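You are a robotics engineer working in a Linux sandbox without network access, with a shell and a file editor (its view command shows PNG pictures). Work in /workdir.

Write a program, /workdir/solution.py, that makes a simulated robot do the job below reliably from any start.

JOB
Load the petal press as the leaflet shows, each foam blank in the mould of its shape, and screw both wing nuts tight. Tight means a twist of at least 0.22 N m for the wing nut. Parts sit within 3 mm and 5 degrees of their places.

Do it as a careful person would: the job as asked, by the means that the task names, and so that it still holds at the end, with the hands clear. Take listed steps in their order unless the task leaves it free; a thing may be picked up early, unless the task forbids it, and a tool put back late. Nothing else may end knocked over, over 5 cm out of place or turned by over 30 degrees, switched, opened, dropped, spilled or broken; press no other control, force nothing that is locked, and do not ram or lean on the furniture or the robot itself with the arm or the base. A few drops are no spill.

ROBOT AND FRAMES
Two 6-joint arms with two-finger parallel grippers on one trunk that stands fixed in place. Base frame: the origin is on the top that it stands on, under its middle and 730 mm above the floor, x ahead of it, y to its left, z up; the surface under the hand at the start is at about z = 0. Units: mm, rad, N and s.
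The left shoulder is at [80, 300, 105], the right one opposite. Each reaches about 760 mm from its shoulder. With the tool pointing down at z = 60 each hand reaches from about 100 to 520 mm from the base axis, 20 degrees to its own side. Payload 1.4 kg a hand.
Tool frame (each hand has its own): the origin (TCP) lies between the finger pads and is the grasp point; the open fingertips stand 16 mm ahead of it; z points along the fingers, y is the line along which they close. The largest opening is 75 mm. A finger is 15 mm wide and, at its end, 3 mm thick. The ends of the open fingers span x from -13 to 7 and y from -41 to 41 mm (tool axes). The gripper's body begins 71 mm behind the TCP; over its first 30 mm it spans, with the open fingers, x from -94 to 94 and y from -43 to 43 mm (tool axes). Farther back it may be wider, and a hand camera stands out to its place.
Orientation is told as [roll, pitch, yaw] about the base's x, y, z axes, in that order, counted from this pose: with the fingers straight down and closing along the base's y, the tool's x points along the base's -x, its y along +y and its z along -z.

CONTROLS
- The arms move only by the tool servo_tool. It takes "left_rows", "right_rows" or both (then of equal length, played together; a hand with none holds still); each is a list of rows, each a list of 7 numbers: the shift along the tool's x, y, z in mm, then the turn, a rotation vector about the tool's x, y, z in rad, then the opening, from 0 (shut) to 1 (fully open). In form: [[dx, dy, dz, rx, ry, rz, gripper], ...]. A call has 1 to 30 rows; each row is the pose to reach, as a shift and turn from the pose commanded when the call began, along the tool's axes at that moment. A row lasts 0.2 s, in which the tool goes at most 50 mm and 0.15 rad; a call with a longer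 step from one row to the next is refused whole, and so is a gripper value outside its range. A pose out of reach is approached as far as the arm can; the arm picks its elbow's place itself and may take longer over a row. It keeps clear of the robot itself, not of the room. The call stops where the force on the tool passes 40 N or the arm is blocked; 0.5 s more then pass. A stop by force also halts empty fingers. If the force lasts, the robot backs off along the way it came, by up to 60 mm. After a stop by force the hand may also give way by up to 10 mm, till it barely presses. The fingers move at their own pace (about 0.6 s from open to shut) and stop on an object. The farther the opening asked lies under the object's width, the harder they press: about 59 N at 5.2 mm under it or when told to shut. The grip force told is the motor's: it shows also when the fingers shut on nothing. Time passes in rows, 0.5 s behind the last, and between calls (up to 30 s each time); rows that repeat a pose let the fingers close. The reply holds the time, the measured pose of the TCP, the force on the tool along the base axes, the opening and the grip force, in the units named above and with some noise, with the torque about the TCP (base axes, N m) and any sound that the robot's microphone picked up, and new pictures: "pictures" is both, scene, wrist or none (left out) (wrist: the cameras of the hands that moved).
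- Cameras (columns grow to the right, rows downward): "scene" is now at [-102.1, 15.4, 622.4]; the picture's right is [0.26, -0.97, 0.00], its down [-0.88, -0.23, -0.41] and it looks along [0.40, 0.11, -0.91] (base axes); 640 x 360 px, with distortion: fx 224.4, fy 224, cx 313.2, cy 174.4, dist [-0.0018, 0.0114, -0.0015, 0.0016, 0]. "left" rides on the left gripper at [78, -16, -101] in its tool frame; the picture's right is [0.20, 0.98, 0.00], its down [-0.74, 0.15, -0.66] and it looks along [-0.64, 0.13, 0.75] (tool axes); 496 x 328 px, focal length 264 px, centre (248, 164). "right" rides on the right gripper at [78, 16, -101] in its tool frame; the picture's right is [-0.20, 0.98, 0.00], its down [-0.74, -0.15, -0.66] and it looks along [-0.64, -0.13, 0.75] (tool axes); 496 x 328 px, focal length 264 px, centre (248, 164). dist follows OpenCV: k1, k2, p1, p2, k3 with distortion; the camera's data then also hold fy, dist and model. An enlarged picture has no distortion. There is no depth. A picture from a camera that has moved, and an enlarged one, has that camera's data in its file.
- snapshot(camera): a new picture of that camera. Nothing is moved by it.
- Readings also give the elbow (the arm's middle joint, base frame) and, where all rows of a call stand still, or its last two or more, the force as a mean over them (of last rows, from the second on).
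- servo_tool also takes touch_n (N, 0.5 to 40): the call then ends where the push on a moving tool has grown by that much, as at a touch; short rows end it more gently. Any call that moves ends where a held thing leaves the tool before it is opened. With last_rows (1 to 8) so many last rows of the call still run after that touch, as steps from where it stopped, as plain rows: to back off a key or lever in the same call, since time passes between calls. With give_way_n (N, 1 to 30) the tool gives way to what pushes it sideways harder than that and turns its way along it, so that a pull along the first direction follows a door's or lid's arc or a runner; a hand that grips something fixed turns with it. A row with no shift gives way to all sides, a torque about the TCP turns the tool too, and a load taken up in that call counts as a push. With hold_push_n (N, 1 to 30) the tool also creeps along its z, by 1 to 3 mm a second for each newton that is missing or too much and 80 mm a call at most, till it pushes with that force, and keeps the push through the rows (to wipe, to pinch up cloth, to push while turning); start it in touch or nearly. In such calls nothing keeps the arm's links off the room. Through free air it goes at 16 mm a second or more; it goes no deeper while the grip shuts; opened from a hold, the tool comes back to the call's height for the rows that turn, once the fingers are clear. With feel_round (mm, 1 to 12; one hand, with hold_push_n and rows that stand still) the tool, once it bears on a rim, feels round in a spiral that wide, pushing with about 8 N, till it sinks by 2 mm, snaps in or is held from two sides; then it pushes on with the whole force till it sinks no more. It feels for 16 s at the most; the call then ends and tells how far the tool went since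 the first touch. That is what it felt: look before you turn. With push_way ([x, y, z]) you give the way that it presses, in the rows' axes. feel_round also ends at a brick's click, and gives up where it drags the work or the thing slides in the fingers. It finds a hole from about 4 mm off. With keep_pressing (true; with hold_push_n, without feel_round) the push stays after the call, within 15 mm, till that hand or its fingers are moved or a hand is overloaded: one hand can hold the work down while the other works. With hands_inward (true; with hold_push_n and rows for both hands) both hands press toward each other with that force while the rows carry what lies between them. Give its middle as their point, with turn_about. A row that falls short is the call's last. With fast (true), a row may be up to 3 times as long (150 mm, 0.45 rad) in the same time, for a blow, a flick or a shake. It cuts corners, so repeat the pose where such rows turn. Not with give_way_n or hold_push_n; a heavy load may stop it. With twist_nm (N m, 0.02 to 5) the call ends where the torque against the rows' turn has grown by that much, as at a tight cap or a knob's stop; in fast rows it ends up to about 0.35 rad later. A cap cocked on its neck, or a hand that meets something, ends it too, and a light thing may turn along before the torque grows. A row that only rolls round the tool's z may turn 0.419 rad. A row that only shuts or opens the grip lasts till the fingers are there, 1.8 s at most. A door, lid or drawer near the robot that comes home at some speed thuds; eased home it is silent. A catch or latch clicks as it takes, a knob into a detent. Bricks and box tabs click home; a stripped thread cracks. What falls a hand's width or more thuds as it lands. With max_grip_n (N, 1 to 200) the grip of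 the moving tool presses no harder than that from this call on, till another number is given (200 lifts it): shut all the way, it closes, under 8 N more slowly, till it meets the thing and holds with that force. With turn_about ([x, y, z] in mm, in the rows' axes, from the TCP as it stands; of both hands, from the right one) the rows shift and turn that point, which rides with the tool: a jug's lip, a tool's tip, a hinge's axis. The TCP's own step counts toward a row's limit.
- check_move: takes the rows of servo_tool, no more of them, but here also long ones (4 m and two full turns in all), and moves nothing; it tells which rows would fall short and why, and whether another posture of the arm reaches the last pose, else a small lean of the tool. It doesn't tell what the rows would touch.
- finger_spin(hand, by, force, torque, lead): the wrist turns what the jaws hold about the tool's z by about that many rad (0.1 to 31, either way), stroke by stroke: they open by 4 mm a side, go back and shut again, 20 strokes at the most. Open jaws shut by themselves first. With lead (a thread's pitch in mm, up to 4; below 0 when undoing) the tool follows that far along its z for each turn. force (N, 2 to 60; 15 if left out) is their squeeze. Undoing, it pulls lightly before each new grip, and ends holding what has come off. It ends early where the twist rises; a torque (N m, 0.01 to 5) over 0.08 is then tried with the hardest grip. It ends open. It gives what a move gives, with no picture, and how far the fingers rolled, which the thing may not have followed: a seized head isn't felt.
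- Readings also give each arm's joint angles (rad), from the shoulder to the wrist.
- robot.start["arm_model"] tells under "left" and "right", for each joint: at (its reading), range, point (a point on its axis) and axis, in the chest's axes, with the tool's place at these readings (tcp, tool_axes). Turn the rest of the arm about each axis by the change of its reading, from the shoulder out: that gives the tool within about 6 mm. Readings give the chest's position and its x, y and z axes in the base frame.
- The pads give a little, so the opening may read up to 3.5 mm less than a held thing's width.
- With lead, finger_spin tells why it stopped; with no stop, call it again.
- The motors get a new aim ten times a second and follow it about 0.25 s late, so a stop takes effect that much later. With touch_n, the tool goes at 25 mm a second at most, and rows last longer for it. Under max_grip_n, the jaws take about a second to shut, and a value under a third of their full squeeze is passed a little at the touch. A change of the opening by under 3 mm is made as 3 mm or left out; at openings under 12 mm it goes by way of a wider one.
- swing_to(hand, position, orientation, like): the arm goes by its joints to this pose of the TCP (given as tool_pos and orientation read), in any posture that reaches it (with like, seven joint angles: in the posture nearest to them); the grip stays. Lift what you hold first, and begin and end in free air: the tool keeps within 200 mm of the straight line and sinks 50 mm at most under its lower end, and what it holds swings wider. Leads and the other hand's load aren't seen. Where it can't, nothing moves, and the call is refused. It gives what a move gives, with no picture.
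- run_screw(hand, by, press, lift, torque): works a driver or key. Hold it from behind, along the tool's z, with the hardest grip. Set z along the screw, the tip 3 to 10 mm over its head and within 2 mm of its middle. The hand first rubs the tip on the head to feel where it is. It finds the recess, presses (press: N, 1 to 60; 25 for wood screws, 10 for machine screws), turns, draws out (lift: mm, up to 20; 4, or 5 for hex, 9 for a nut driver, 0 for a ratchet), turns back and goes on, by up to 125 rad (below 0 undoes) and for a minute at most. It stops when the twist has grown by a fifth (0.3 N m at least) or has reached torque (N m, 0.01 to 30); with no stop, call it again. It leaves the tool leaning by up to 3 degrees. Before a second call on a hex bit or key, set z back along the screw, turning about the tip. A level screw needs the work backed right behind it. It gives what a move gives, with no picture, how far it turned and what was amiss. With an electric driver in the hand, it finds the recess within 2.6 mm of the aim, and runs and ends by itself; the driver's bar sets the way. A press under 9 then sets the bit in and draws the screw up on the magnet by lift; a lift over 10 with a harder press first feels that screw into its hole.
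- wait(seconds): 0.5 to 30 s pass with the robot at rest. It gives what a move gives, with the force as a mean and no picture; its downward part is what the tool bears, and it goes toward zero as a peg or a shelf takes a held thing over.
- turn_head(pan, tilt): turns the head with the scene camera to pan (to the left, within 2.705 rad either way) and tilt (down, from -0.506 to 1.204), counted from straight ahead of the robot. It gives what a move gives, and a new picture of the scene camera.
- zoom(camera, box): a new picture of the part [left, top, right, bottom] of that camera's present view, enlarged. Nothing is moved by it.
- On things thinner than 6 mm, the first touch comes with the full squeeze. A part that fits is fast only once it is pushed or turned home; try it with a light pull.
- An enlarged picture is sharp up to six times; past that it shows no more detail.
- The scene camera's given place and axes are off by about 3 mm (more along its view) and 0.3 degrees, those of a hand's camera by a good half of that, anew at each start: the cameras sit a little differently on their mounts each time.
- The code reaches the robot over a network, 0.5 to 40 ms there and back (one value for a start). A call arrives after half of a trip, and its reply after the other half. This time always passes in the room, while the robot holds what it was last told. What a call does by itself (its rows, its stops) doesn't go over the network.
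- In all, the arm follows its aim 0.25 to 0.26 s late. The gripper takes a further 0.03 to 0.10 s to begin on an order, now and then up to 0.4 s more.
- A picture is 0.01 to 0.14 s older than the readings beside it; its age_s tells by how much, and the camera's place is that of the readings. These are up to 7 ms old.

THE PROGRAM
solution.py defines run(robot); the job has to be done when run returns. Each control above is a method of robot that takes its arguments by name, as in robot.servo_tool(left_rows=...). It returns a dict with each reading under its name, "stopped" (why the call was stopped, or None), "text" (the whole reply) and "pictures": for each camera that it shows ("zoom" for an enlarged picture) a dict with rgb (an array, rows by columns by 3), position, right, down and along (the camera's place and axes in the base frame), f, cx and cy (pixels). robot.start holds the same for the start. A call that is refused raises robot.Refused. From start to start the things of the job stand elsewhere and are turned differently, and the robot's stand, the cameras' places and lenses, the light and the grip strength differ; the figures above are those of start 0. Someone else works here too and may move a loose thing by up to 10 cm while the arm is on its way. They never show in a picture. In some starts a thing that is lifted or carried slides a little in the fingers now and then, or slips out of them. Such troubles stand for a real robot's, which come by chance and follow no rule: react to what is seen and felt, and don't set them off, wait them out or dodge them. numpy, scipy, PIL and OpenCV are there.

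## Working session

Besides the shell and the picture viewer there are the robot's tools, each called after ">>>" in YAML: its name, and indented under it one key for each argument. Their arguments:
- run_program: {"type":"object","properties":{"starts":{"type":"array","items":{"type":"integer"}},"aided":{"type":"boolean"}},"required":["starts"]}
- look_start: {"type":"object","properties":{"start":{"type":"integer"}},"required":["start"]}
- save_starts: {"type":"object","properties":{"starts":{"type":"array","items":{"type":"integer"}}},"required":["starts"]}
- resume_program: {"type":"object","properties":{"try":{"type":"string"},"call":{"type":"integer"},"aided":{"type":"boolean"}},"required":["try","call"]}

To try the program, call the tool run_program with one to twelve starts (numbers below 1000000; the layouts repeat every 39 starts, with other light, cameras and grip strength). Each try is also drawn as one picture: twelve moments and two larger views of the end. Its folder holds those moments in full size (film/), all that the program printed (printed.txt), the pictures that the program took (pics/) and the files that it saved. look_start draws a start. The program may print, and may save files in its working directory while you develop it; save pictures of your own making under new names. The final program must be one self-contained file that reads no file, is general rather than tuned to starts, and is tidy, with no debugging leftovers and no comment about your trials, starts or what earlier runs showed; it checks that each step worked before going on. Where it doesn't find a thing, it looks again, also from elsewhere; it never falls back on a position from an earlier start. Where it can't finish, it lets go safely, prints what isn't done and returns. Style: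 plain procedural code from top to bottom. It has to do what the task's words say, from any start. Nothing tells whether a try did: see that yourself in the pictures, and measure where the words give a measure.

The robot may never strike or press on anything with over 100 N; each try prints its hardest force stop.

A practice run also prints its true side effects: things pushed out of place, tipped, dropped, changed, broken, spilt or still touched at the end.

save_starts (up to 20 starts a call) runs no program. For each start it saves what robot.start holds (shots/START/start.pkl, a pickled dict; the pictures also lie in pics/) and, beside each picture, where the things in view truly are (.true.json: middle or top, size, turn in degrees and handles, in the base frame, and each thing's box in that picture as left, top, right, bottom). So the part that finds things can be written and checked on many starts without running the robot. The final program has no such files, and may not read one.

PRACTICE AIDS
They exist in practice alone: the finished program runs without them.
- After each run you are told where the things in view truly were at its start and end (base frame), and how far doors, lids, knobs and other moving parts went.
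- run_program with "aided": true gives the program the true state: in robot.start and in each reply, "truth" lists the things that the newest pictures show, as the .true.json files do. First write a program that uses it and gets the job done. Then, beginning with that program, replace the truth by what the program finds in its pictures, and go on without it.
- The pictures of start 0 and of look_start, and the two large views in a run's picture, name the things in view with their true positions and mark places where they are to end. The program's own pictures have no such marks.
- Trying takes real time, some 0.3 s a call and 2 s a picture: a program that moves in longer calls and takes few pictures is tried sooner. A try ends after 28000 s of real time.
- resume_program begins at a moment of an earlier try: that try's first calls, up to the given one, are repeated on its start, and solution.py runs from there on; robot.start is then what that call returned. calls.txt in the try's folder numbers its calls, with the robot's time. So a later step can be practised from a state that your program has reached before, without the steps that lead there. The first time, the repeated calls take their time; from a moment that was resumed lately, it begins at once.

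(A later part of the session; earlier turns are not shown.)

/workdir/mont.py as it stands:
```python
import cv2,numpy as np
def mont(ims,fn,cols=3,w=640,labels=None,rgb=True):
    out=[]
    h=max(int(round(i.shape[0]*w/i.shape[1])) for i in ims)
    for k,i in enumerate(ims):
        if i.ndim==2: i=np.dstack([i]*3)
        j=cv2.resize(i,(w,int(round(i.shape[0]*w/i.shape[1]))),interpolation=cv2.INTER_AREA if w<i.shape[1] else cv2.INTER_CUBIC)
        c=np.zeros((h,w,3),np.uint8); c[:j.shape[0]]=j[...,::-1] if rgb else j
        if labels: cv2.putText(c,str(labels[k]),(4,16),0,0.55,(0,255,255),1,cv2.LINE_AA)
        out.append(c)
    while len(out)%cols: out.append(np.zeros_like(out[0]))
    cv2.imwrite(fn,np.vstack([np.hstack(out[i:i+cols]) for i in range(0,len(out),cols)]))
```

>>> run_program:
  starts: [156,157,158,159,160,161,162,163,164,165,166,167]
  aided: true

```text
start 156: the program ran to its end; ended at 1579 s after 917 calls; force stops 0; side effects: none; picture: runs/065_start156/film.png
truly, at the start (base frame, mm): press base middle [314.0, 95.0, 59.0], turned 49.0 degrees; petal mould middle [346.0, 477.0, 12.0], turned 58.0 degrees; leaf blank middle [360.0, 294.0, 16.0], turned -92.0 degrees; mould cover middle [495.0, -353.0, 12.0], turned -76.0 degrees; petal mould middle [510.0, 461.0, 12.0], turned -139.0 degrees; lily blank middle [465.0, 290.0, 16.0], turned -92.0 degrees; mould cover middle [392.0, -235.0, 12.0], turned 88.0 degrees; petal mould middle [211.0, 538.0, 12.0], turned 86.0 degrees; tulip blank middle [255.0, 298.0, 16.0], turned -92.0 degrees; mould cover middle [212.0, -353.0, 11.0], turned 104.0 degrees; clamp bar middle [484.0, -31.0, 12.0], turned -79.0 degrees; washer middle [315.0, -65.0, 15.0], turned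 90.0 degrees; washer middle [315.0, -127.0, 15.0], turned 90.0 degrees; wing nut middle [102.0, -32.0, 9.0], turned -149.0 degrees; wing nut middle [325.0, -206.0, 15.0], turned -149.0 degrees; parts board middle [364.0, 394.0, 7.0], turned -92.0 degrees
truly, at the end (base frame, mm): press base middle [314.0, 95.0, 59.0], turned 48.0 degrees; petal mould middle [313.0, 96.0, 20.0], turned 48.0 degrees; mould cover middle [314.0, 95.0, 32.0], turned 48.0 degrees; petal mould middle [314.0, 95.0, 44.0], turned -132.0 degrees; mould cover middle [314.0, 95.0, 56.0], turned 48.0 degrees; petal mould middle [314.0, 94.0, 68.0], turned 48.0 degrees; mould cover middle [314.0, 94.0, 80.0], turned -132.0 degrees; clamp bar middle [313.0, 96.0, 92.0], turned -132.0 degrees; washer middle [361.0, 147.0, 100.0], turned -41.0 degrees; washer middle [267.0, 43.0, 101.0], turned -133.0 degrees; wing nut middle [267.0, 43.0, 112.0], turned 46.0 degrees; wing nut middle [360.0, 147.0, 112.0], turned 44.0 degrees
! setback: the nut 1 isn't where it was
The press is loaded and both wing nuts are tight.

start 157: the program ran to its end; ended at 1672 s after 1044 calls; force stops 0; side effects: none; picture: runs/065_start157/film.png
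truly, at the start (base frame, mm): press base middle [302.0, -7.0, 59.0], turned -80.0 degrees; petal mould middle [385.0, 331.0, 12.0], turned 95.0 degrees; leaf blank middle [375.0, 185.0, 16.0], turned -90.0 degrees; mould cover middle [455.0, -445.0, 12.0], turned 108.0 degrees; petal mould middle [536.0, 380.0, 12.0], turned -69.0 degrees; lily blank middle [480.0, 185.0, 16.0], turned -90.0 degrees; mould cover middle [412.0, -248.0, 12.0], turned 93.0 degrees; petal mould middle [205.0, 355.0, 11.0], turned 130.0 degrees; tulip blank middle [270.0, 185.0, 16.0], turned -90.0 degrees; mould cover middle [181.0, -419.0, 10.0], turned -67.0 degrees; clamp bar middle [425.0, -40.0, 7.0], turned -87.0 degrees; washer middle [286.0, -181.0, 15.0], turned 94.0 degrees; washer middle [290.0, -243.0, 15.0], turned 94.0 degrees; wing nut middle [141.0, -141.0, 9.0], turned -57.0 degrees; wing nut middle [288.0, -415.0, 15.0], turned -166.0 degrees; parts board middle [375.0, 285.0, 7.0], turned -90.0 degrees
truly, at the end (base frame, mm): press base middle [302.0, -7.0, 59.0], turned -80.0 degrees; petal mould middle [302.0, -6.0, 20.0], turned 100.0 degrees; mould cover middle [302.0, -7.0, 32.0], turned -80.0 degrees; petal mould middle [303.0, -7.0, 44.0], turned -80.0 degrees; mould cover middle [303.0, -7.0, 56.0], turned 99.0 degrees; petal mould middle [302.0, -7.0, 68.0], turned 99.0 degrees; mould cover middle [302.0, -7.0, 80.0], turned 99.0 degrees; clamp bar middle [302.0, -6.0, 92.0], turned -80.0 degrees; washer middle [290.0, 63.0, 100.0], turned 123.0 degrees; washer middle [313.0, -75.0, 100.0], turned -43.0 degrees; wing nut middle [314.0, -76.0, 112.0], turned 157.0 degrees; wing nut middle [290.0, 62.0, 112.0], turned 79.0 degrees
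! setback: the leaf isn't in its place
! setback: the fingers have missed the leaf
The press is loaded and both wing nuts are tight.

start 158: the program ran to its end; ended at 2141 s after 1360 calls; force stops 0; side effects: none; picture: runs/065_start158/film.png
truly, at the start (base frame, mm): press base middle [385.0, 252.0, 59.0], turned -48.0 degrees; petal mould middle [354.0, 649.0, 12.0], turned -55.0 degrees; leaf blank middle [351.0, 458.0, 16.0], turned -89.0 degrees; mould cover middle [506.0, -91.0, 12.0], turned 158.0 degrees; petal mould middle [502.0, 634.0, 12.0], turned -60.0 degrees; lily blank middle [456.0, 460.0, 16.0], turned -89.0 degrees; mould cover middle [375.0, -107.0, 12.0], turned -90.0 degrees; petal mould middle [149.0, 598.0, 10.0], turned 67.0 degrees; mould cover middle [270.0, -107.0, 12.0], turned -90.0 degrees; clamp bar middle [440.0, 67.0, 13.0], turned 16.0 degrees; washer middle [315.0, 85.0, 15.0], turned 90.0 degrees; washer middle [315.0, 23.0, 15.0], turned 90.0 degrees; wing nut middle [118.0, 12.0, 9.0], turned 3.0 degrees; wing nut middle [242.0, 94.0, 15.0], turned -13.0 degrees; leaflet middle [643.0, 245.0, 133.0], turned -90.0 degrees; parts board middle [375.0, -45.0, 7.0], turned -90.0 degrees
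truly, at the end (base frame, mm): press base middle [385.0, 252.0, 59.0], turned -48.0 degrees; petal mould middle [384.0, 252.0, 20.0], turned -48.0 degrees; mould cover middle [384.0, 252.0, 32.0], turned -48.0 degrees; petal mould middle [384.0, 252.0, 44.0], turned -48.0 degrees; mould cover middle [385.0, 253.0, 56.0], turned -48.0 degrees; petal mould middle [384.0, 253.0, 68.0], turned -48.0 degrees; mould cover middle [384.0, 252.0, 80.0], turned -48.0 degrees; clamp bar middle [385.0, 252.0, 92.0], turned -48.0 degrees; washer middle [338.0, 304.0, 101.0], turned -12.0 degrees; wing nut middle [338.0, 304.0, 112.0], turned -155.0 degrees; wing nut middle [432.0, 200.0, 112.0], turned 135.0 degrees
! setback: the lily isn't in its place
! setback: the lily isn't in its place
! setback: the fingers have missed the lily
! setback: the fingers have missed the lily
! setback: the fingers have missed the lily
! setback: the lily needs another grasp
! setback: the lily needs another grasp
! setback: the lily needs another grasp
! setback: the lily is out of reach
! slip orange cover [421.92  78.96 133.72]
! setback: the orange cover isn't in its place
! slip teal cover [389.73  78.4  159.36]
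! setback: the teal cover isn't in its place
! setback: the nut 1 isn't where it was
The press is loaded and both wing nuts are tight.

start 159: the program ran to its end; ended at 1816 s after 1116 calls; force stops 0; side effects: none; picture: runs/065_start159/film.png
truly, at the start (base frame, mm): press base middle [299.0, 285.0, 59.0], turned 10.0 degrees; petal mould middle [359.0, 590.0, 12.0], turned -91.0 degrees; leaf blank middle [356.0, 428.0, 16.0], turned -91.0 degrees; mould cover middle [541.0, -157.0, 11.0], turned 107.0 degrees; petal mould middle [484.0, 668.0, 12.0], turned 137.0 degrees; lily blank middle [461.0, 426.0, 16.0], turned -91.0 degrees; mould cover middle [362.0, -141.0, 12.0], turned -105.0 degrees; petal mould middle [221.0, 621.0, 12.0], turned 122.0 degrees; mould cover middle [270.0, -107.0, 12.0], turned -90.0 degrees; clamp bar middle [408.0, 73.0, 13.0], turned 58.0 degrees; washer middle [315.0, 85.0, 15.0], turned 90.0 degrees; washer middle [315.0, 23.0, 15.0], turned 90.0 degrees; wing nut middle [117.0, 52.0, 9.0], turned 34.0 degrees; wing nut middle [251.0, 63.0, 15.0], turned -6.0 degrees; leaflet middle [644.0, 266.0, 133.0], turned -90.0 degrees; parts board middle [358.0, 528.0, 7.0], turned -91.0 degrees
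truly, at the end (base frame, mm): press base middle [299.0, 285.0, 59.0], turned 10.0 degrees; petal mould middle [299.0, 285.0, 20.0], turned -170.0 degrees; mould cover middle [298.0, 285.0, 32.0], turned -170.0 degrees; petal mould middle [300.0, 285.0, 44.0], turned -170.0 degrees; mould cover middle [298.0, 286.0, 56.0], turned 10.0 degrees; petal mould middle [298.0, 285.0, 68.0], turned 10.0 degrees; mould cover middle [299.0, 286.0, 80.0], turned 10.0 degrees; clamp bar middle [298.0, 285.0, 93.0], turned -170.0 degrees; washer middle [367.0, 298.0, 100.0], turned 70.0 degrees; washer middle [230.0, 274.0, 100.0], turned -180.0 degrees; wing nut middle [230.0, 273.0, 112.0], turned -9.0 degrees; wing nut middle [368.0, 298.0, 112.0], turned 77.0 degrees
! setback: the leaf isn't in its place
! setback: the fingers have missed the leaf
The press is loaded and both wing nuts are tight.

start 160: the program ran to its end; ended at 1617 s after 942 calls; force stops 0; side effects: none; picture: runs/065_start160/film.png
truly, at the start (base frame, mm): press base middle [274.0, 211.0, 59.0], turned 147.0 degrees; petal mould middle [356.0, 566.0, 12.0], turned -92.0 degrees; leaf blank middle [351.0, 404.0, 16.0], turned -92.0 degrees; mould cover middle [535.0, -169.0, 12.0], turned -133.0 degrees; petal mould middle [492.0, 570.0, 12.0], turned 36.0 degrees; lily blank middle [456.0, 401.0, 16.0], turned -92.0 degrees; mould cover middle [368.0, -144.0, 12.0], turned -88.0 degrees; petal mould middle [164.0, 605.0, 10.0], turned -155.0 degrees; mould cover middle [208.0, -162.0, 12.0], turned 161.0 degrees; clamp bar middle [471.0, 80.0, 13.0], turned 77.0 degrees; washer middle [302.0, 47.0, 15.0], turned 92.0 degrees; washer middle [304.0, -15.0,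 15.0], turned 92.0 degrees; wing nut middle [211.0, 17.0, 14.0], turned 87.0 degrees; wing nut middle [264.0, -53.0, 14.0], turned 121.0 degrees; parts board middle [366.0, -82.0, 7.0], turned -88.0 degrees; parts board middle [354.0, 504.0, 7.0], turned -92.0 degrees
truly, at the end (base frame, mm): press base middle [274.0, 211.0, 59.0], turned 146.0 degrees; petal mould middle [273.0, 211.0, 20.0], turned 146.0 degrees; mould cover middle [273.0, 211.0, 32.0], turned -34.0 degrees; petal mould middle [274.0, 211.0, 44.0], turned -34.0 degrees; mould cover middle [274.0, 211.0, 56.0], turned -34.0 degrees; petal mould middle [273.0, 211.0, 68.0], turned 146.0 degrees; mould cover middle [274.0, 212.0, 80.0], turned 146.0 degrees; clamp bar middle [273.0, 212.0, 93.0], turned -34.0 degrees; washer middle [216.0, 251.0, 101.0], turned 87.0 degrees; washer middle [333.0, 173.0, 100.0], turned -25.0 degrees; wing nut middle [332.0, 173.0, 112.0], turned 111.0 degrees; wing nut middle [215.0, 250.0, 112.0], turned -179.0 degrees
The press is loaded and both wing nuts are tight.

start 161: the program ran to its end; ended at 2063 s after 1243 calls; force stops 0; side effects: none; picture: runs/065_start161/film.png
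truly, at the start (base frame, mm): press base middle [402.0, 188.0, 59.0], turned 120.0 degrees; petal mould middle [364.0, 551.0, 12.0], turned -93.0 degrees; leaf blank middle [354.0, 389.0, 16.0], turned -93.0 degrees; mould cover middle [526.0, -174.0, 12.0], turned -169.0 degrees; petal mould middle [508.0, 588.0, 12.0], turned -68.0 degrees; lily blank middle [459.0, 383.0, 16.0], turned -93.0 degrees; mould cover middle [353.0, -195.0, 12.0], turned 57.0 degrees; petal mould middle [208.0, 572.0, 12.0], turned -93.0 degrees; tulip blank middle [250.0, 395.0, 16.0], turned -93.0 degrees; mould cover middle [202.0, -201.0, 11.0], turned -101.0 degrees; clamp bar middle [440.0, 5.0, 13.0], turned 0.0 degrees; washer middle [315.0, 35.0, 15.0], turned 90.0 degrees; washer middle [315.0, -27.0, 15.0], turned 90.0 degrees; wing nut middle [142.0, 45.0, 9.0], turned 57.0 degrees; wing nut middle [91.0, -64.0, 9.0], turned 168.0 degrees; parts board middle [360.0, 489.0, 7.0], turned -93.0 degrees
truly, at the end (base frame, mm): press base middle [402.0, 188.0, 59.0], turned 120.0 degrees; petal mould middle [402.0, 189.0, 20.0], turned 120.0 degrees; mould cover middle [402.0, 188.0, 32.0], turned -60.0 degrees; petal mould middle [401.0, 188.0, 44.0], turned -60.0 degrees; mould cover middle [401.0, 188.0, 56.0], turned -60.0 degrees; petal mould middle [402.0, 188.0, 68.0], turned 120.0 degrees; mould cover middle [402.0, 187.0, 80.0], turned -60.0 degrees; clamp bar middle [401.0, 188.0, 93.0], turned -60.0 degrees; washer middle [367.0, 249.0, 100.0], turned -21.0 degrees; wing nut middle [437.0, 127.0, 112.0], turned 41.0 degrees; wing nut middle [367.0, 248.0, 112.0], turned 82.0 degrees
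! setback: the leaf isn't in its place
! setback: the fingers have missed the leaf
! setback: the lily isn't in its place
! setback: the fingers have missed the lily
! setback: the fingers have missed the lily
! setback: the fingers have missed the lily
! setback: the fingers have missed the lily
! setback: the fingers have missed the lily
! setback: the fingers have missed the lily
! setback: the fingers have missed the lily
! setback: the fingers have missed the lily
! setback: the fingers have missed the lily
! setback: the lily is out of reach
The press is loaded and both wing nuts are tight.

start 162: the program ran to its end; ended at 2566 s after 1623 calls; force stops 0; side effects: none; picture: runs/065_start162/film.png
truly, at the start (base frame, mm): press base middle [317.0, 214.0, 59.0], turned 173.0 degrees; petal mould middle [359.0, 550.0, 12.0], turned -99.0 degrees; leaf blank middle [375.0, 385.0, 16.0], turned -90.0 degrees; mould cover middle [506.0, -212.0, 12.0], turned -96.0 degrees; petal mould middle [544.0, 520.0, 11.0], turned -3.0 degrees; lily blank middle [480.0, 385.0, 16.0], turned -90.0 degrees; mould cover middle [364.0, -141.0, 12.0], turned 105.0 degrees; petal mould middle [205.0, 590.0, 11.0], turned -146.0 degrees; tulip blank middle [270.0, 385.0, 16.0], turned -90.0 degrees; mould cover middle [198.0, -51.0, 11.0], turned -159.0 degrees; clamp bar middle [437.0, 99.0, 7.0], turned -1.0 degrees; washer middle [315.0, 35.0, 15.0], turned 90.0 degrees; washer middle [315.0, -27.0, 15.0], turned 90.0 degrees; wing nut middle [59.0, -96.0, 9.0], turned -56.0 degrees; wing nut middle [240.0, 72.0, 8.0], turned 111.0 degrees; parts board middle [375.0, 485.0, 7.0], turned -90.0 degrees
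truly, at the end (base frame, mm): press base middle [317.0, 213.0, 59.0], turned 173.0 degrees; petal mould middle [316.0, 214.0, 20.0], turned 173.0 degrees; mould cover middle [317.0, 214.0, 32.0], turned -7.0 degrees; petal mould middle [317.0, 214.0, 44.0], turned -7.0 degrees; mould cover middle [317.0, 213.0, 56.0], turned 172.0 degrees; petal mould middle [316.0, 213.0, 68.0], turned 173.0 degrees; mould cover middle [317.0, 214.0, 79.0], turned -7.0 degrees; clamp bar middle [316.0, 213.0, 92.0], turned -7.0 degrees; washer middle [386.0, 204.0, 100.0], turned 132.0 degrees; washer middle [248.0, 223.0, 100.0], turned 152.0 degrees; wing nut middle [248.0, 222.0, 112.0], turned 51.0 degrees; wing nut middle [387.0, 204.0, 112.0], turned 54.0 degrees
! slip orange mould [451.24 458.36 155.08]
! setback: the orange mould isn't in its place
! slip orange mould [369.98 343.66 126.21]
! setback: the orange mould isn't in its place
! slip orange mould [405.89 392.65  54.16]
! setback: the orange mould has slipped out of the fingers
! slip lily [365.   254.55 161.3 ]
! setback: the lily isn't in its place
! setback: the fingers have missed the lily
! setback: the fingers have missed the lily
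! setback: the fingers have missed the lily
! setback: the fingers have missed the lily
! setback: the lily needs another grasp
! setback: the fingers have missed the lily
! setback: the fingers have missed the lily
! setback: the fingers have missed the lily
! setback: the fingers have missed the lily
! setback: the nut 2 isn't where it was
! setback: the nut 2 needs another grasp
The press is loaded and both wing nuts are tight.

start 163: the program ran to its end; ended at 1869 s after 1164 calls; force stops 0; side effects: none; picture: runs/065_start163/film.png
truly, at the start (base frame, mm): press base middle [400.0, 187.0, 59.0], turned 106.0 degrees; petal mould middle [362.0, 647.0, 12.0], turned -120.0 degrees; leaf blank middle [375.0, 385.0, 16.0], turned -90.0 degrees; mould cover middle [491.0, -184.0, 12.0], turned -79.0 degrees; petal mould middle [539.0, 504.0, 12.0], turned -178.0 degrees; lily blank middle [480.0, 385.0, 16.0], turned -90.0 degrees; mould cover middle [370.0, -142.0, 12.0], turned 83.0 degrees; petal mould middle [208.0, 518.0, 12.0], turned 59.0 degrees; tulip blank middle [270.0, 385.0, 16.0], turned -90.0 degrees; mould cover middle [232.0, -146.0, 12.0], turned 33.0 degrees; clamp bar middle [440.0, 5.0, 13.0], turned 0.0 degrees; washer middle [315.0, 35.0, 15.0], turned 90.0 degrees; washer middle [315.0, -27.0, 15.0], turned 90.0 degrees; wing nut middle [160.0, 34.0, 9.0], turned -135.0 degrees; wing nut middle [232.0, -44.0, 15.0], turned -36.0 degrees; parts board middle [375.0, 485.0, 7.0], turned -90.0 degrees
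truly, at the end (base frame, mm): press base middle [400.0, 187.0, 59.0], turned 106.0 degrees; petal mould middle [400.0, 186.0, 20.0], turned 106.0 degrees; mould cover middle [399.0, 187.0, 32.0], turned -74.0 degrees; petal mould middle [399.0, 186.0, 44.0], turned 106.0 degrees; mould cover middle [399.0, 187.0, 56.0], turned 106.0 degrees; petal mould middle [400.0, 187.0, 68.0], turned -74.0 degrees; mould cover middle [400.0, 186.0, 80.0], turned 106.0 degrees; clamp bar middle [401.0, 186.0, 92.0], turned -74.0 degrees; washer middle [381.0, 254.0, 100.0], turned -8.0 degrees; wing nut middle [381.0, 254.0, 112.0], turned -178.0 degrees; wing nut middle [419.0, 119.0, 112.0], turned 149.0 degrees
! setback: the lily isn't in its place
! setback: the fingers have missed the lily
! setback: the fingers have missed the lily
! setback: the fingers have missed the lily
The press is loaded and both wing nuts are tight.

start 164: the program ran to its end; ended at 1779 s after 1057 calls; force stops 0; side effects: none; picture: runs/065_start164/film.png
truly, at the start (base frame, mm): press base middle [259.0, 135.0, 59.0], turned -83.0 degrees; petal mould middle [302.0, 509.0, 12.0], turned -93.0 degrees; leaf blank middle [295.0, 347.0, 16.0], turned -93.0 degrees; mould cover middle [487.0, -219.0, 12.0], turned 169.0 degrees; petal mould middle [410.0, 573.0, 12.0], turned -79.0 degrees; lily blank middle [400.0, 343.0, 16.0], turned -93.0 degrees; mould cover middle [325.0, -207.0, 12.0], turned -90.0 degrees; petal mould middle [116.0, 538.0, 10.0], turned 45.0 degrees; tulip blank middle [190.0, 352.0, 16.0], turned -93.0 degrees; mould cover middle [154.0, -242.0, 10.0], turned 92.0 degrees; clamp bar middle [410.0, 58.0, 11.0], turned 95.0 degrees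; washer middle [265.0, -15.0, 15.0], turned 90.0 degrees; washer middle [265.0, -77.0, 15.0], turned 90.0 degrees; wing nut middle [210.0, -100.0, 15.0], turned 73.0 degrees; wing nut middle [91.0, -12.0, 9.0], turned -157.0 degrees; parts board middle [325.0, -145.0, 7.0], turned -90.0 degrees
truly, at the end (base frame, mm): press base middle [259.0, 135.0, 59.0], turned -84.0 degrees; petal mould middle [258.0, 136.0, 20.0], turned 96.0 degrees; mould cover middle [259.0, 134.0, 32.0], turned -83.0 degrees; petal mould middle [258.0, 136.0, 44.0], turned 96.0 degrees; mould cover middle [260.0, 135.0, 56.0], turned -83.0 degrees; petal mould middle [258.0, 136.0, 68.0], turned -84.0 degrees; mould cover middle [260.0, 136.0, 80.0], turned 96.0 degrees; clamp bar middle [258.0, 136.0, 93.0], turned 96.0 degrees; washer middle [266.0, 66.0, 100.0], turned 12.0 degrees; washer middle [251.0, 204.0, 100.0], turned 70.0 degrees; wing nut middle [267.0, 66.0, 112.0], turned 114.0 degrees; wing nut middle [251.0, 205.0, 112.0], turned -27.0 degrees
! setback: the lily isn't in its place
! setback: the fingers have missed the lily
! setback: the fingers have missed the nut 2
! setback: the nut 2 isn't where it was
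The press is loaded and both wing nuts are tight.

start 165: the program ran to its end; ended at 1673 s after 1028 calls; force stops 0; side effects: none; picture: runs/065_start165/film.png
truly, at the start (base frame, mm): press base middle [287.0, 242.0, 59.0], turned 166.0 degrees; petal mould middle [341.0, 639.0, 12.0], turned 87.0 degrees; leaf blank middle [294.0, 427.0, 16.0], turned -96.0 degrees; mould cover middle [435.0, -72.0, 12.0], turned 82.0 degrees; petal mould middle [415.0, 578.0, 12.0], turned -96.0 degrees; lily blank middle [399.0, 417.0, 16.0], turned -96.0 degrees; mould cover middle [325.0, -107.0, 12.0], turned -90.0 degrees; petal mould middle [19.0, 483.0, 6.0], turned -108.0 degrees; tulip blank middle [190.0, 437.0, 16.0], turned -96.0 degrees; mould cover middle [188.0, -178.0, 12.0], turned 88.0 degrees; clamp bar middle [385.0, 99.0, 13.0], turned 3.0 degrees; washer middle [265.0, 85.0, 15.0], turned 90.0 degrees; washer middle [265.0, 23.0, 15.0], turned 90.0 degrees; wing nut middle [255.0, -63.0, 15.0], turned -134.0 degrees; wing nut middle [137.0, 59.0, 9.0], turned 9.0 degrees; leaflet middle [593.0, 245.0, 133.0], turned -90.0 degrees
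truly, at the end (base frame, mm): press base middle [287.0, 242.0, 59.0], turned 166.0 degrees; petal mould middle [286.0, 242.0, 20.0], turned -14.0 degrees; mould cover middle [287.0, 242.0, 32.0], turned 166.0 degrees; petal mould middle [287.0, 242.0, 44.0], turned 166.0 degrees; mould cover middle [287.0, 242.0, 56.0], turned -14.0 degrees; petal mould middle [286.0, 243.0, 68.0], turned 165.0 degrees; mould cover middle [287.0, 242.0, 79.0], turned 166.0 degrees; clamp bar middle [286.0, 242.0, 92.0], turned -14.0 degrees; washer middle [219.0, 260.0, 100.0], turned 165.0 degrees; washer middle [354.0, 225.0, 100.0], turned -83.0 degrees; wing nut middle [354.0, 225.0, 112.0], turned 172.0 degrees; wing nut middle [219.0, 259.0, 112.0], turned 158.0 degrees
! setback: the teal mould isn't where it was
! setback: the nut 1 isn't where it was
The press is loaded and both wing nuts are tight.

start 166: the program ran to its end; ended at 1654 s after 1002 calls; force stops 0; side effects: none; picture: runs/065_start166/film.png
truly, at the start (base frame, mm): press base middle [273.0, 203.0, 59.0], turned 25.0 degrees; petal mould middle [356.0, 540.0, 12.0], turned -93.0 degrees; leaf blank middle [349.0, 378.0, 16.0], turned -93.0 degrees; mould cover middle [544.0, -172.0, 11.0], turned -116.0 degrees; petal mould middle [508.0, 554.0, 12.0], turned -87.0 degrees; lily blank middle [454.0, 373.0, 16.0], turned -93.0 degrees; mould cover middle [361.0, -252.0, 12.0], turned 102.0 degrees; petal mould middle [243.0, 621.0, 12.0], turned -63.0 degrees; tulip blank middle [244.0, 383.0, 16.0], turned -93.0 degrees; mould cover middle [201.0, -192.0, 11.0], turned -149.0 degrees; clamp bar middle [467.0, 62.0, 13.0], turned 87.0 degrees; washer middle [315.0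, 35.0, 15.0], turned 90.0 degrees; washer middle [315.0, -27.0, 15.0], turned 90.0 degrees; wing nut middle [125.0, 67.0, 9.0], turned -93.0 degrees; wing nut middle [261.0, -55.0, 15.0], turned -14.0 degrees; parts board middle [353.0, 478.0, 7.0], turned -93.0 degrees
truly, at the end (base frame, mm): press base middle [272.0, 203.0, 59.0], turned 25.0 degrees; petal mould middle [272.0, 203.0, 20.0], turned -155.0 degrees; mould cover middle [272.0, 202.0, 32.0], turned 25.0 degrees; petal mould middle [272.0, 203.0, 44.0], turned -155.0 degrees; mould cover middle [272.0, 203.0, 56.0], turned -155.0 degrees; petal mould middle [272.0, 203.0, 68.0], turned -155.0 degrees; mould cover middle [272.0, 202.0, 80.0], turned 25.0 degrees; clamp bar middle [272.0, 203.0, 93.0], turned -155.0 degrees; washer middle [209.0, 173.0, 101.0], turned 32.0 degrees; washer middle [335.0, 233.0, 100.0], turned -28.0 degrees; wing nut middle [336.0, 232.0, 112.0], turned 131.0 degrees; wing nut middle [209.0, 173.0, 112.0], turned 67.0 degrees
! setback: the nut 2 isn't where it was
The press is loaded and both wing nuts are tight.

start 167: the program ran to its end; ended at 1853 s after 1127 calls; force stops 0; side effects: none; picture: runs/065_start167/film.png
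truly, at the start (base frame, mm): press base middle [386.0, 194.0, 59.0], turned -145.0 degrees; petal mould middle [381.0, 521.0, 12.0], turned 89.0 degrees; leaf blank middle [372.0, 367.0, 16.0], turned -89.0 degrees; mould cover middle [486.0, -252.0, 12.0], turned -157.0 degrees; petal mould middle [474.0, 570.0, 12.0], turned 106.0 degrees; lily blank middle [477.0, 368.0, 16.0], turned -89.0 degrees; mould cover middle [347.0, -264.0, 12.0], turned 89.0 degrees; petal mould middle [269.0, 571.0, 12.0], turned 72.0 degrees; tulip blank middle [267.0, 366.0, 16.0], turned -89.0 degrees; mould cover middle [173.0, -175.0, 11.0], turned -31.0 degrees; clamp bar middle [428.0, -19.0, 13.0], turned -2.0 degrees; washer middle [304.0, 15.0, 15.0], turned 88.0 degrees; washer middle [302.0, -47.0, 15.0], turned 88.0 degrees; wing nut middle [299.0, -107.0, 15.0], turned -121.0 degrees; wing nut middle [114.0, 42.0, 9.0], turned 108.0 degrees; parts board middle [371.0, 467.0, 7.0], turned -89.0 degrees
truly, at the end (base frame, mm): press base middle [386.0, 194.0, 59.0], turned -146.0 degrees; petal mould middle [387.0, 194.0, 20.0], turned 34.0 degrees; mould cover middle [385.0, 194.0, 32.0], turned 34.0 degrees; petal mould middle [387.0, 193.0, 44.0], turned 34.0 degrees; mould cover middle [387.0, 194.0, 56.0], turned 34.0 degrees; petal mould middle [386.0, 194.0, 68.0], turned 34.0 degrees; mould cover middle [386.0, 194.0, 80.0], turned 34.0 degrees; clamp bar middle [385.0, 194.0, 93.0], turned 34.0 degrees; washer middle [328.0, 155.0, 100.0], turned -57.0 degrees; wing nut middle [444.0, 233.0, 112.0], turned 105.0 degrees; wing nut middle [328.0, 154.0, 112.0], turned -175.0 degrees
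! setback: the teal cover isn't where it was
! setback: the nut 1 isn't where it was
The press is loaded and both wing nuts are tight.
```

```bash
cd /workdir && for s in 161; do a=$(grep -n "STEP lily" runs/065_start$s/log.txt | cut -d: -f1); b=$(grep -n "STEP orange cover" runs/065_start$s/log.txt | cut -d: -f1); sed -n "$a,${b}p" runs/065_start$s/log.txt | grep -E "lily|overhang|setback|off |align|way " | grep -v "Trying\|fit#\|plan " | cut -c1-150 | head -110; done
```

```text
STEP lily
   way left [  0.  -0. -13.   0.   0.   0.]
   align 3 [-0.14  0.   -1.19 -0.07  0.21  0.17]
   gripped lily: 32.6 of 39.0, 3.8 N
   TRUTH lily blank (460.0, 383.0, 41.0) -93.0 1
   TRUTH lily blank (399.0, 189.0, 139.0) 120.0 1
   REL lily on base [ -3.7   -0.97 137.9   -0.33   0.8   -0.09]
   TRUTH lily blank (403.0, 187.0, 80.0) 120.0 1
   REL lily on base [ 1.73  0.1  79.89  0.09 -0.22  0.06]
   align 1 [-0.18 -0.23 -0.03  0.37  0.2   0.03]
   TRUTH lily blank (402.0, 188.0, 57.0) 120.0 1
   REL lily on base [ 0.12  0.45 57.25  0.06  0.52 -0.06]
   off [-0.07  0.23 -0.35 -0.06 -0.52  0.08]
   REL lily on orange mould [-0.07  0.23 18.83 -0.06 -0.52  0.08]
   overhang lily shown 1.00 contrast 0.98 margin 2.00 area 0.0
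   overhang lily shown 1.00 contrast 0.79 margin 2.00 area 49.75
! setback: the lily isn't in its place
   candidate lily 0.90 [434. 200.] 120
   TRUTH lily blank (402.0, 189.0, 48.0) 120.0 0
   overhang lily shown 1.00 contrast 0.78 margin 2.15 area 41.75
   way left [  0.  -0. -13.   0.   0.   0.]
   align 4 [ 0.26 -0.01  2.96  0.25 -0.23 -0.35]
   gripped lily: 0.2 of 39.0, 11.1 N
! setback: the fingers have missed the lily
   overhang lily shown 1.00 contrast 0.99 margin 2.30 area 0.0
   overhang lily shown 1.00 contrast 0.77 margin 2.30 area 42.0
   way left [  5.99  -0.   -14.08  -0.   -22.    -0.  ]
   TRUTH lily blank (401.0, 188.0, 48.0) 120.0 0
   align 4 [ 0.6  -0.25  2.63 -0.07 -0.05  0.13]
   gripped lily: 0.4 of 39.0, 0.0 N
! setback: the fingers have missed the lily
   overhang lily shown 0.75 contrast 0.98 margin 2.45 area 0.0
   overhang lily shown 1.00 contrast 0.77 margin 2.45 area 39.5
   way left [  0.  -0. -13.   0.   0.   0.]
   align 4 [-0.37  0.52  2.68  0.26  0.02  0.07]
   gripped lily: 0.1 of 39.0, 10.8 N
! setback: the fingers have missed the lily
   candidate lily 0.79 [442. 186.] 120
   overhang lily shown 0.90 contrast 0.86 margin 2.60 area 0.25
   overhang lily shown 1.00 contrast 0.79 margin 2.60 area 34.5
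   way left [  2.23  -0.   -13.68   0.    -8.    -0.  ]
   align 4 [ 0.35 -0.45  2.89  0.2  -0.17  0.1 ]
   gripped lily: 0.0 of 39.0, 45.7 N
! setback: the fingers have missed the lily
   overhang lily shown 1.00 contrast 0.97 margin 2.75 area 0.0
   overhang lily shown 1.00 contrast 0.78 margin 2.75 area 28.75
   way left [  4.41  -0.   -14.03  -0.   -16.    -0.  ]
   align 4 [-0.4   1.48  2.83  0.2   0.3   0.14]
   gripped lily: 0.0 of 39.0, 0.0 N
! setback: the fingers have missed the lily
   TRUTH lily blank (402.0, 188.0, 48.0) 120.0 0
   candidate lily 0.76 [446. 184.] 120
   overhang lily shown 0.86 contrast 0.87 margin 2.90 area 0.0
   overhang lily shown 1.00 contrast 0.79 margin 2.90 area 32.5
   way left [  0.  -0. -13.   0.   0.   0.]
   align 4 [ 0.26 -0.45  2.64  0.44  0.52 -0.04]
   gripped lily: 0.3 of 39.0, 38.5 N
! setback: the fingers have missed the lily
   overhang lily shown 1.00 contrast 0.98 margin 3.00 area 0.0
   overhang lily shown 1.00 contrast 0.77 margin 3.00 area 25.0
   way left [  3.33  -0.   -13.9   -0.   -12.    -0.  ]
   align 4 [ 0.7  -0.58  2.99  0.16 -0.04  0.15]
   gripped lily: 0.0 of 39.0, 45.7 N
! setback: the fingers have missed the lily
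   TRUTH lily blank (401.0, 187.0, 48.0) 120.0 0
   candidate lily 0.76 [442. 184.] 120
   overhang lily shown 0.90 contrast 0.87 margin 3.00 area 0.5
   overhang lily shown 1.00 contrast 0.78 margin 3.00 area 24.75
   way left [  0.  -0. -13.   0.   0.   0.]
   align 4 [-1.65  1.16  2.61  0.2   0.15  0.06]
   gripped lily: 0.0 of 39.0, 40.5 N
! setback: the fingers have missed the lily
   overhang lily shown 0.98 contrast 0.97 margin 3.00 area 0.0
   overhang lily shown 1.00 contrast 0.79 margin 3.00 area 32.0
   way left [  4.41  -0.   -14.03  -0.   -16.    -0.  ]
   align 4 [ 0.78  0.63  2.89  0.11 -0.11  0.19]
   gripped lily: 0.0 of 39.0, 0.2 N
! setback: the fingers have missed the lily
   TRUTH lily blank (403.0, 188.0, 48.0) 121.0 0
   candidate lily 0.77 [446. 184.] 120
   overhang lily shown 0.87 contrast 0.87 margin 3.00 area 0.0
   overhang lily shown 1.00 contrast 0.79 margin 3.00 area 29.75
   candidate lily 0.89 [432. 200.] 120
! setback: the lily is out of reach
   TRUTH lily blank (400.0, 188.0, 48.0) 120.0 0
   overhang lily shown 0.95 contrast 0.79 margin 3.00 area 0.0
   overhang lily shown 0.87 contrast 1.00 margin 3.00 area 0.0
```

```bash
cd /workdir && cat src/2_models.py
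```

```text
# ---------------------------------------------------------------- the kit

LAYERS = (("blue", "leaf"), ("orange", "lily"), ("teal", "tulip"))  # the leaflet's moulds and blanks, bottom up
STACK = ["base", *(name for colour, blank in LAYERS for name in (colour + " mould", blank, colour + " cover")), "bar"]
BLANKS = {"leaf": (44.5, 17.0, 2.0), "lily": (40.5, 19.5, 1.37), "tulip": (32.5, 21.0, 0.95)}
STUD_X, STUD_R, STUD_TOP = 70.0, 4.0, 118.0
BASE_H, PLATE_H, BAR_H, BLANK_H, WASHER_H = 14.0, 12.0, 14.0, 3.0, 2.0
BOARD_H, PEDESTAL_H, HOLLOW = 6.0, 14.0, 3.5
HUB_R, HUB_H, PITCH = 8.25, 11.65, 1.25
THREAD_TOP, NUT_SEAT = 109.3, 102.0  # a nut slides on freely down to the first and is screwed down to the second
WING = ((8, 3.2), (13.8, 4.7), (19.6, 12.8), (18.7, 19.2), (17.5, 20.7), (15.7, 21.4), (12.3, 21.1), (10.9, 20.2),
        (6.8, 11.2))  # a wing's outline: radius, height
TIGHT = 0.22
FLAT = ("blank", "washer")


def plate_shape(width, height, rims=()):
    holes = [rim(oval(4.9, 4.9) + (x, 0), height) for x in (-STUD_X, STUD_X)]
    return shape([box((-85, 85), (-width / 2, width / 2), (0, height))], holes + list(rims))


@lru_cache(maxsize=None)
def blank_shape(name, width):
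    a, _, power = BLANKS[name]
    return shape([prism(oval(a, width / 2, power), 0, BLANK_H)])


def kit_shapes():
    studs = [prism(oval(STUD_R, STUD_R, corners=16) + (x, 0), BASE_H, STUD_TOP) for x in (-STUD_X, STUD_X)]
    wings = [solid([(x, side * r, z) for r, z in WING for x in (-1.65, 1.65)], 1.5) for side in (-1, 1)]
    shapes = {"base": shape([box((-100, 100), (-50, 50), (0, BASE_H))] + studs), "bar": plate_shape(48, BAR_H)}
    for colour, blank in LAYERS:
        a, b, power = BLANKS[blank]
        shapes[colour + " mould"] = plate_shape(56, PLATE_H, [rim(oval(a + 1, b + 1, power), PLATE_H)])
        shapes[colour + " cover"] = plate_shape(56, PLATE_H)
        shapes[blank] = blank_shape(blank, 2 * b)
    for k in "12":
        shapes["washer " + k] = shape([prism(oval(12, 12, corners=36), 0, WASHER_H)], [rim(oval(4.7, 4.7), WASHER_H)])
        shapes["nut " + k] = shape([prism(oval(HUB_R, HUB_R, corners=32), 0, HUB_H, 1.5)] + wings)
    return shapes


SHAPES = kit_shapes()


def grip_width(name):
    return 2 * SHAPES[name].points[:, 1].max()


def on_ends(grasp):
    """Whether a tool pose in a thing's frame closes along its z, as on the hub of a nut that lies on its side."""
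    return abs(grasp[2, 1]) > 0.7


def open_width(name, grasp=np.eye(4)):
    return 46 if on_ends(grasp) else round(min(grip_width(name) + 14, FULL_OPENING))


def kind_of(name):
    return "blank" if name in BLANKS else name.split()[0] if name.startswith(("base", "washer", "nut")) else "plate"


# ---------------------------------------------------------------- the robot

# Joints, the same way round for both arms: base yaw, shoulder, elbow and wrist pitch, wrist yaw, roll.
ARM_FOOT = {"left": np.array([60.0, 300.0, 0.0]), "right": np.array([60.0, -300.0, 0.0])}
SHOULDER_OUT, SHOULDER_UP, UPPER_ARM, WRIST_LINK = 20.1, 104.9, 264.0, 74.0
FOREARM, FOREARM_BEND = np.hypot(245.0, 60.0), np.arctan2(60.0, 245.0)
WRIST_IN_TOOL = np.array([-44.0, 0.0, -166.3])
JOINT_LOW = np.array([-2.55, -1.536, 0.035, -1.536, -1.536, -2.059])
JOINT_HIGH = np.array([2.55, 2.059, 3.054, 1.536, 1.536, 2.059])
FULL_OPENING, FINGERTIP = 75.0, 16.0
FINGER = ((13.4, -5.3, -0.3, 2.5), (-13.15, -30.0, 0.8, 7.2), (-56.0, -61.5, 2.5, 25.1))  # z, rear x, inner, outer y
MOUNT = {hand: shift(77.6, 16.1 * side, -101.2) @ turn(z=0.204 * side) @ turn(y=-0.7163) @ turn(z=np.pi / 2)
         for hand, side in zip(HANDS, (-1, 1))}  # the hand cameras in the tool frames
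HAND_BODY = shape([box((-94, 8), (-48, 48), (-101, -64), 8)])
DOWN = turn(y=np.pi)  # the tool pointing straight down


@lru_cache(maxsize=None)
def finger_shape(opening, spacing=3.0):
    levels = [[(x, opening / 2 + y, z) for x in (rear, 6.5) for y in (inner, outer)]
              for z, rear, inner, outer in FINGER]
    fingers = shape([solid(np.array(a + b) * (1, side, 1), spacing)
                     for a, b in zip(levels, levels[1:]) for side in (-1, 1)])
    fingers.edges = fingers.edges[(np.abs(fingers.edges[:, 5]) > 0.1) | (fingers.edges[:, 2] > 0)]  # not the seams
    return fingers


@lru_cache(maxsize=None)
def hand_shape(hand, opening):
    """Fingers, body, wrist motor and camera, for keeping clear of things."""
    y = MOUNT[hand][1, 3]
    parts = [box((-94, 8), (-58, 58), (-101, -56), 8), box((-80, -8), (-36, 36), (-205, -101), 12),
             box((58, 96), (y - 19, y + 19), (-122, -82), 8), box((0, 70), (y - 14, y + 14), (-135, -100), 12)]
    return shape(finger_shape(opening, 5.0).solids + parts)


def other_hand(hand):
    return HANDS[hand == "left"]


def nearer_hand(T):
    return min(HANDS, key=lambda hand: norm(T[:3, 3] - ARM_FOOT[hand]))


def arm_points(hand, q):
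    """Shoulder, elbow, wrist pitch joint and wrist centre."""
    out, up = np.array([np.cos(q[0]), np.sin(q[0]), 0]), np.array([0, 0, 1.0])
    points = [ARM_FOOT[hand] + SHOULDER_OUT * out + SHOULDER_UP * up]
    for length, angle in ((UPPER_ARM, q[1]), (FOREARM, q[1] + q[2] - FOREARM_BEND), (WRIST_LINK, q[1] + q[2] + q[3])):
        points.append(points[-1] + length * (np.sin(angle) * out + np.cos(angle) * up))
    return np.array(points)


def arm_shape(hand, q):
    """The arm's pillar and links in the base frame."""
    joints = np.vstack([ARM_FOOT[hand], arm_points(hand, q)])
    ball = np.array([c for c in product((-1, 0, 1), repeat=3) if any(c)])
    ball = ball / norm(ball)[:, None]
    return shape([solid(np.vstack([a + r * ball, b + r * ball]), 40)
                  for a, b, r in zip(joints, joints[1:], (55, 55, 50, 50))])


def forward(hand, q):
    T = turn(z=q[0]) @ turn(y=q[1] + q[2] + q[3]) @ turn(x=-q[4]) @ turn(z=q[5])
    T[:3, 3] = arm_points(hand, q)[-1] - T[:3, :3] @ WRIST_IN_TOOL
    return T


def backward(hand, T):
    """The joint angles for a tool pose; the arm is stretched out where the pose is too far away."""
    wrist = apply(T, WRIST_IN_TOOL) - ARM_FOOT[hand]
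    yaw = np.arctan2(wrist[1], wrist[0])
    M = turn(z=-yaw) @ T
    pitch = np.arctan2(M[0, 2], M[2, 2]) % (2 * np.pi)
    out = np.hypot(*wrist[:2]) - SHOULDER_OUT - WRIST_LINK * np.sin(pitch)
    up = wrist[2] - SHOULDER_UP - WRIST_LINK * np.cos(pitch)
    bend = np.arccos(np.clip((out ** 2 + up ** 2 - UPPER_ARM ** 2 - FOREARM ** 2) / (2 * UPPER_ARM * FOREARM), -1, 1))
    shoulder = np.arctan2(out, up) - np.arctan2(FOREARM * np.sin(bend), UPPER_ARM + FOREARM * np.cos(bend))
    elbow = bend + FOREARM_BEND
    return np.array([yaw, shoulder, elbow, pitch - shoulder - elbow, np.arcsin(np.clip(M[1, 2], -1, 1)),
                     np.arctan2(M[1, 0], M[1, 1])])


def joint_room(q):
    """How far the joints are from their limits, and the arm from being stretched out or over its own foot."""
    out = (arm_points("left", np.r_[0, q[1:]])[-1] - ARM_FOOT["left"])[0]
    return min((q - JOINT_LOW).min(), (JOINT_HIGH - q).min(), q[2] - FOREARM_BEND - 0.35, (out - 50) / 300)


def read_pose(reply, hand):
    T = pose(reply[hand + "_tool_pos"])
    T[:3, :3] = Rotation.from_euler("xyz", reply[hand + "_orientation"]).as_matrix() @ DOWN[:3, :3]
    return T
```

```bash
cd /workdir && for s in 158 161 162 163 164 157 159; do echo == $s; grep -B2 "overhang" runs/065_start$s/log.txt | awk '/fit#/{f=$1} /overhang/{if($NF>15 && c++<4) print f,$0}' | cut -c1-110; done; cat dev/fits.py
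```

```text
== 158
fit#132    overhang lily shown 1.00 contrast 0.79 margin 2.00 area 176.5
fit#135    overhang lily shown 1.00 contrast 0.79 margin 2.15 area 167.25
fit#151    overhang lily shown 1.00 contrast 0.80 margin 2.30 area 46.0
fit#154    overhang lily shown 1.00 contrast 0.80 margin 2.45 area 44.5
== 161
fit#62    overhang leaf shown 0.65 contrast 1.49 margin 2.00 area 36.75
fit#65    overhang leaf shown 1.00 contrast 1.48 margin 2.15 area 62.0
fit#134    overhang lily shown 1.00 contrast 0.79 margin 2.00 area 49.75
fit#137    overhang lily shown 1.00 contrast 0.78 margin 2.15 area 41.75
== 162
== 163
fit#127    overhang lily shown 1.00 contrast 0.74 margin 2.00 area 21.0
fit#130    overhang lily shown 1.00 contrast 0.74 margin 2.15 area 19.5
fit#137    overhang lily shown 1.00 contrast 0.72 margin 2.30 area 22.25
fit#144    overhang lily shown 1.00 contrast 0.74 margin 2.45 area 15.5
== 164
fit#123    overhang lily shown 1.00 contrast 1.00 margin 2.00 area 82.0
fit#126    overhang lily shown 1.00 contrast 0.76 margin 2.15 area 71.0
== 157
fit#66    overhang leaf shown 0.57 contrast 1.47 margin 2.00 area 46.25
fit#69    overhang leaf shown 1.00 contrast 1.42 margin 2.15 area 26.5
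== 159
fit#59    overhang leaf shown 0.68 contrast 1.44 margin 2.00 area 48.25
fit#62    overhang leaf shown 0.95 contrast 1.43 margin 2.15 area 29.75
import sys,glob,cv2
sys.path.insert(0,'/workdir')
from mont import mont
d=sorted(glob.glob(f'/workdir/runs/{sys.argv[1]}*'))[-1]
ids=[]
for a in sys.argv[2].split(','):
    ids+=list(range(int(a.split('-')[0]),int(a.split('-')[-1])+1))
fs=[f for i in ids for f in glob.glob(f'{d}/**/fit{i:03d}_*.jpg',recursive=True)]
cols=int(sys.argv[3]) if len(sys.argv)>3 else 3
mont([cv2.imread(f) for f in fs],'/workdir/pics/a.png',cols=cols,w=int(sys.argv[4]) if len(sys.argv)>4 else 1680//cols,labels=[f.split('/')[-1][3:-4] for f in fs],rgb=False)
```

```bash
cd /workdir && python3 - <<'P'
import sys,glob,cv2
sys.path.insert(0,'/workdir')
from mont import mont
L=[(158,132),(158,151),(161,134),(163,127),(164,123),(161,65)]
fs=[glob.glob(f'runs/065_start{s}/fit{i:03d}_*.jpg')[0] for s,i in L]
mont([cv2.imread(f) for f in fs],'pics/a.png',cols=2,w=800,labels=[f[9:] for f in fs],rgb=False)
P
for s in 162; do a=$(grep -n "STEP lily" runs/065_start$s/log.txt | cut -d: -f1); b=$(grep -n "STEP orange cover" runs/065_start$s/log.txt | cut -d: -f1); sed -n "$a,${b}p" runs/065_start$s/log.txt | grep -E "lily|overhang|setback|off |align|way " | grep -v "Trying\|fit#\|plan " | cut -c1-150 | head -70; done
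```

```text
STEP lily
   way left [  0.  -0. -13.   0.   0.   0.]
   align 2 [ 0.53 -0.25 -0.18 -0.23  0.08  0.14]
   gripped lily: 34.2 of 39.0, 2.2 N
   TRUTH lily blank (479.0, 380.0, 38.0) -82.0 2
! slip lily [365.   254.55 161.3 ]
   TRUTH lily blank (393.0, 275.0, 2.0) -3.0 0
   overhang lily shown 0.91 contrast 0.02 margin 2.00 area 0.0
! setback: the lily isn't in its place
   candidate lily 0.55 [386. 272.] 0
   candidate lily 0.50 [ 92. 564.] 72
   candidate lily 0.54 [362. 290.] 6
   candidate lily 0.52 [ 96. 558.] 90
   TRUTH lily blank (369.0, 292.0, 2.0) 4.0 0
   candidate lily 0.66 [342. 306.] 6
   candidate lily 0.49 [ 90. 568.] 96
   way left [  0.  -0. -13.   0.   0.   0.]
   TRUTH lily blank (350.0, 310.0, 2.0) 10.0 0
   align 4 [-3.11 -0.5   5.23 -0.37  1.29  0.08]
   gripped lily: 0.0 of 39.0, 22.8 N
! setback: the fingers have missed the lily
   way left [  2.23  -0.   -13.68   0.    -8.    -0.  ]
   TRUTH lily blank (350.0, 301.0, 2.0) 7.0 0
   align 4 [-1.45  0.05  5.49 -0.53  2.6   0.12]
   gripped lily: 0.0 of 39.0, 43.0 N
! setback: the fingers have missed the lily
   way left [  0.  -0. -13.   0.   0.   0.]
   TRUTH lily blank (352.0, 292.0, 2.0) 6.0 0
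   align 4 [0.41 2.03 5.86 0.26 1.71 0.09]
   gripped lily: 0.0 of 39.0, 41.1 N
! setback: the fingers have missed the lily
   TRUTH lily blank (353.0, 282.0, 2.0) 7.0 0
   candidate lily 0.64 [342. 282.] 0
   candidate lily 0.72 [314. 286.] 18
   candidate lily 0.53 [ 98. 568.] 72
   candidate lily 0.46 [ 96. 534.] 114
   TRUTH lily blank (322.0, 290.0, 2.0) 18.0 0
   candidate lily 0.71 [274. 290.] 18
   candidate lily 0.51 [ 90. 562.] 72
   TRUTH lily blank (283.0, 295.0, 2.0) 19.0 0
   candidate lily 0.67 [234. 298.] 30
   candidate lily 0.50 [ 98. 580.] 54
   TRUTH lily blank (241.0, 301.0, 2.0) 29.0 0
   candidate lily 0.68 [184. 310.] 6
   way left [ -5.99  -0.   -14.08  -0.    22.     0.  ]
   TRUTH lily blank (197.0, 311.0, 2.0) 16.0 0
   align 4 [-1.04 -0.34  1.81 -0.12  0.96 -0.03]
   gripped lily: 0.0 of 39.0, 42.7 N
! setback: the fingers have missed the lily
   way left [ -4.41  -0.   -14.03  -0.    16.     0.  ]
   TRUTH lily blank (199.0, 293.0, 2.0) 20.0 0
! setback: the lily needs another grasp
   candidate lily 0.62 [300.  62.] 174
   candidate lily 0.56 [572. 392.] 30
   candidate lily 0.55 [598. 422.] 24
   candidate lily 0.53 [524. 334.] 24
   candidate lily 0.46 [320.  88.] 84
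   candidate lily 0.55 [194. 294.] 30
   candidate lily 0.66 [196. 324.] 6
   candidate lily 0.51 [ 96. 550.] 90
   way left [ -4.41  -0.   -14.03  -0.    16.     0.  ]
   TRUTH lily blank (209.0, 325.0, 2.0) 14.0 0
   align 4 [-2.38  0.05  4.41 -0.15  0.42  0.07]
   gripped lily: 0.0 of 39.0, 34.7 N
! setback: the fingers have missed the lily
   way left [ -2.23  -0.   -13.68   0.     8.     0.  ]
   TRUTH lily blank (208.0, 309.0, 2.0) 1.0 0
   align 4 [ 5.33  2.35 18.88 -0.73  0.16  1.7 ]
! setback: the fingers have missed the lily
   candidate lily 0.55 [292.  62.] 0
```

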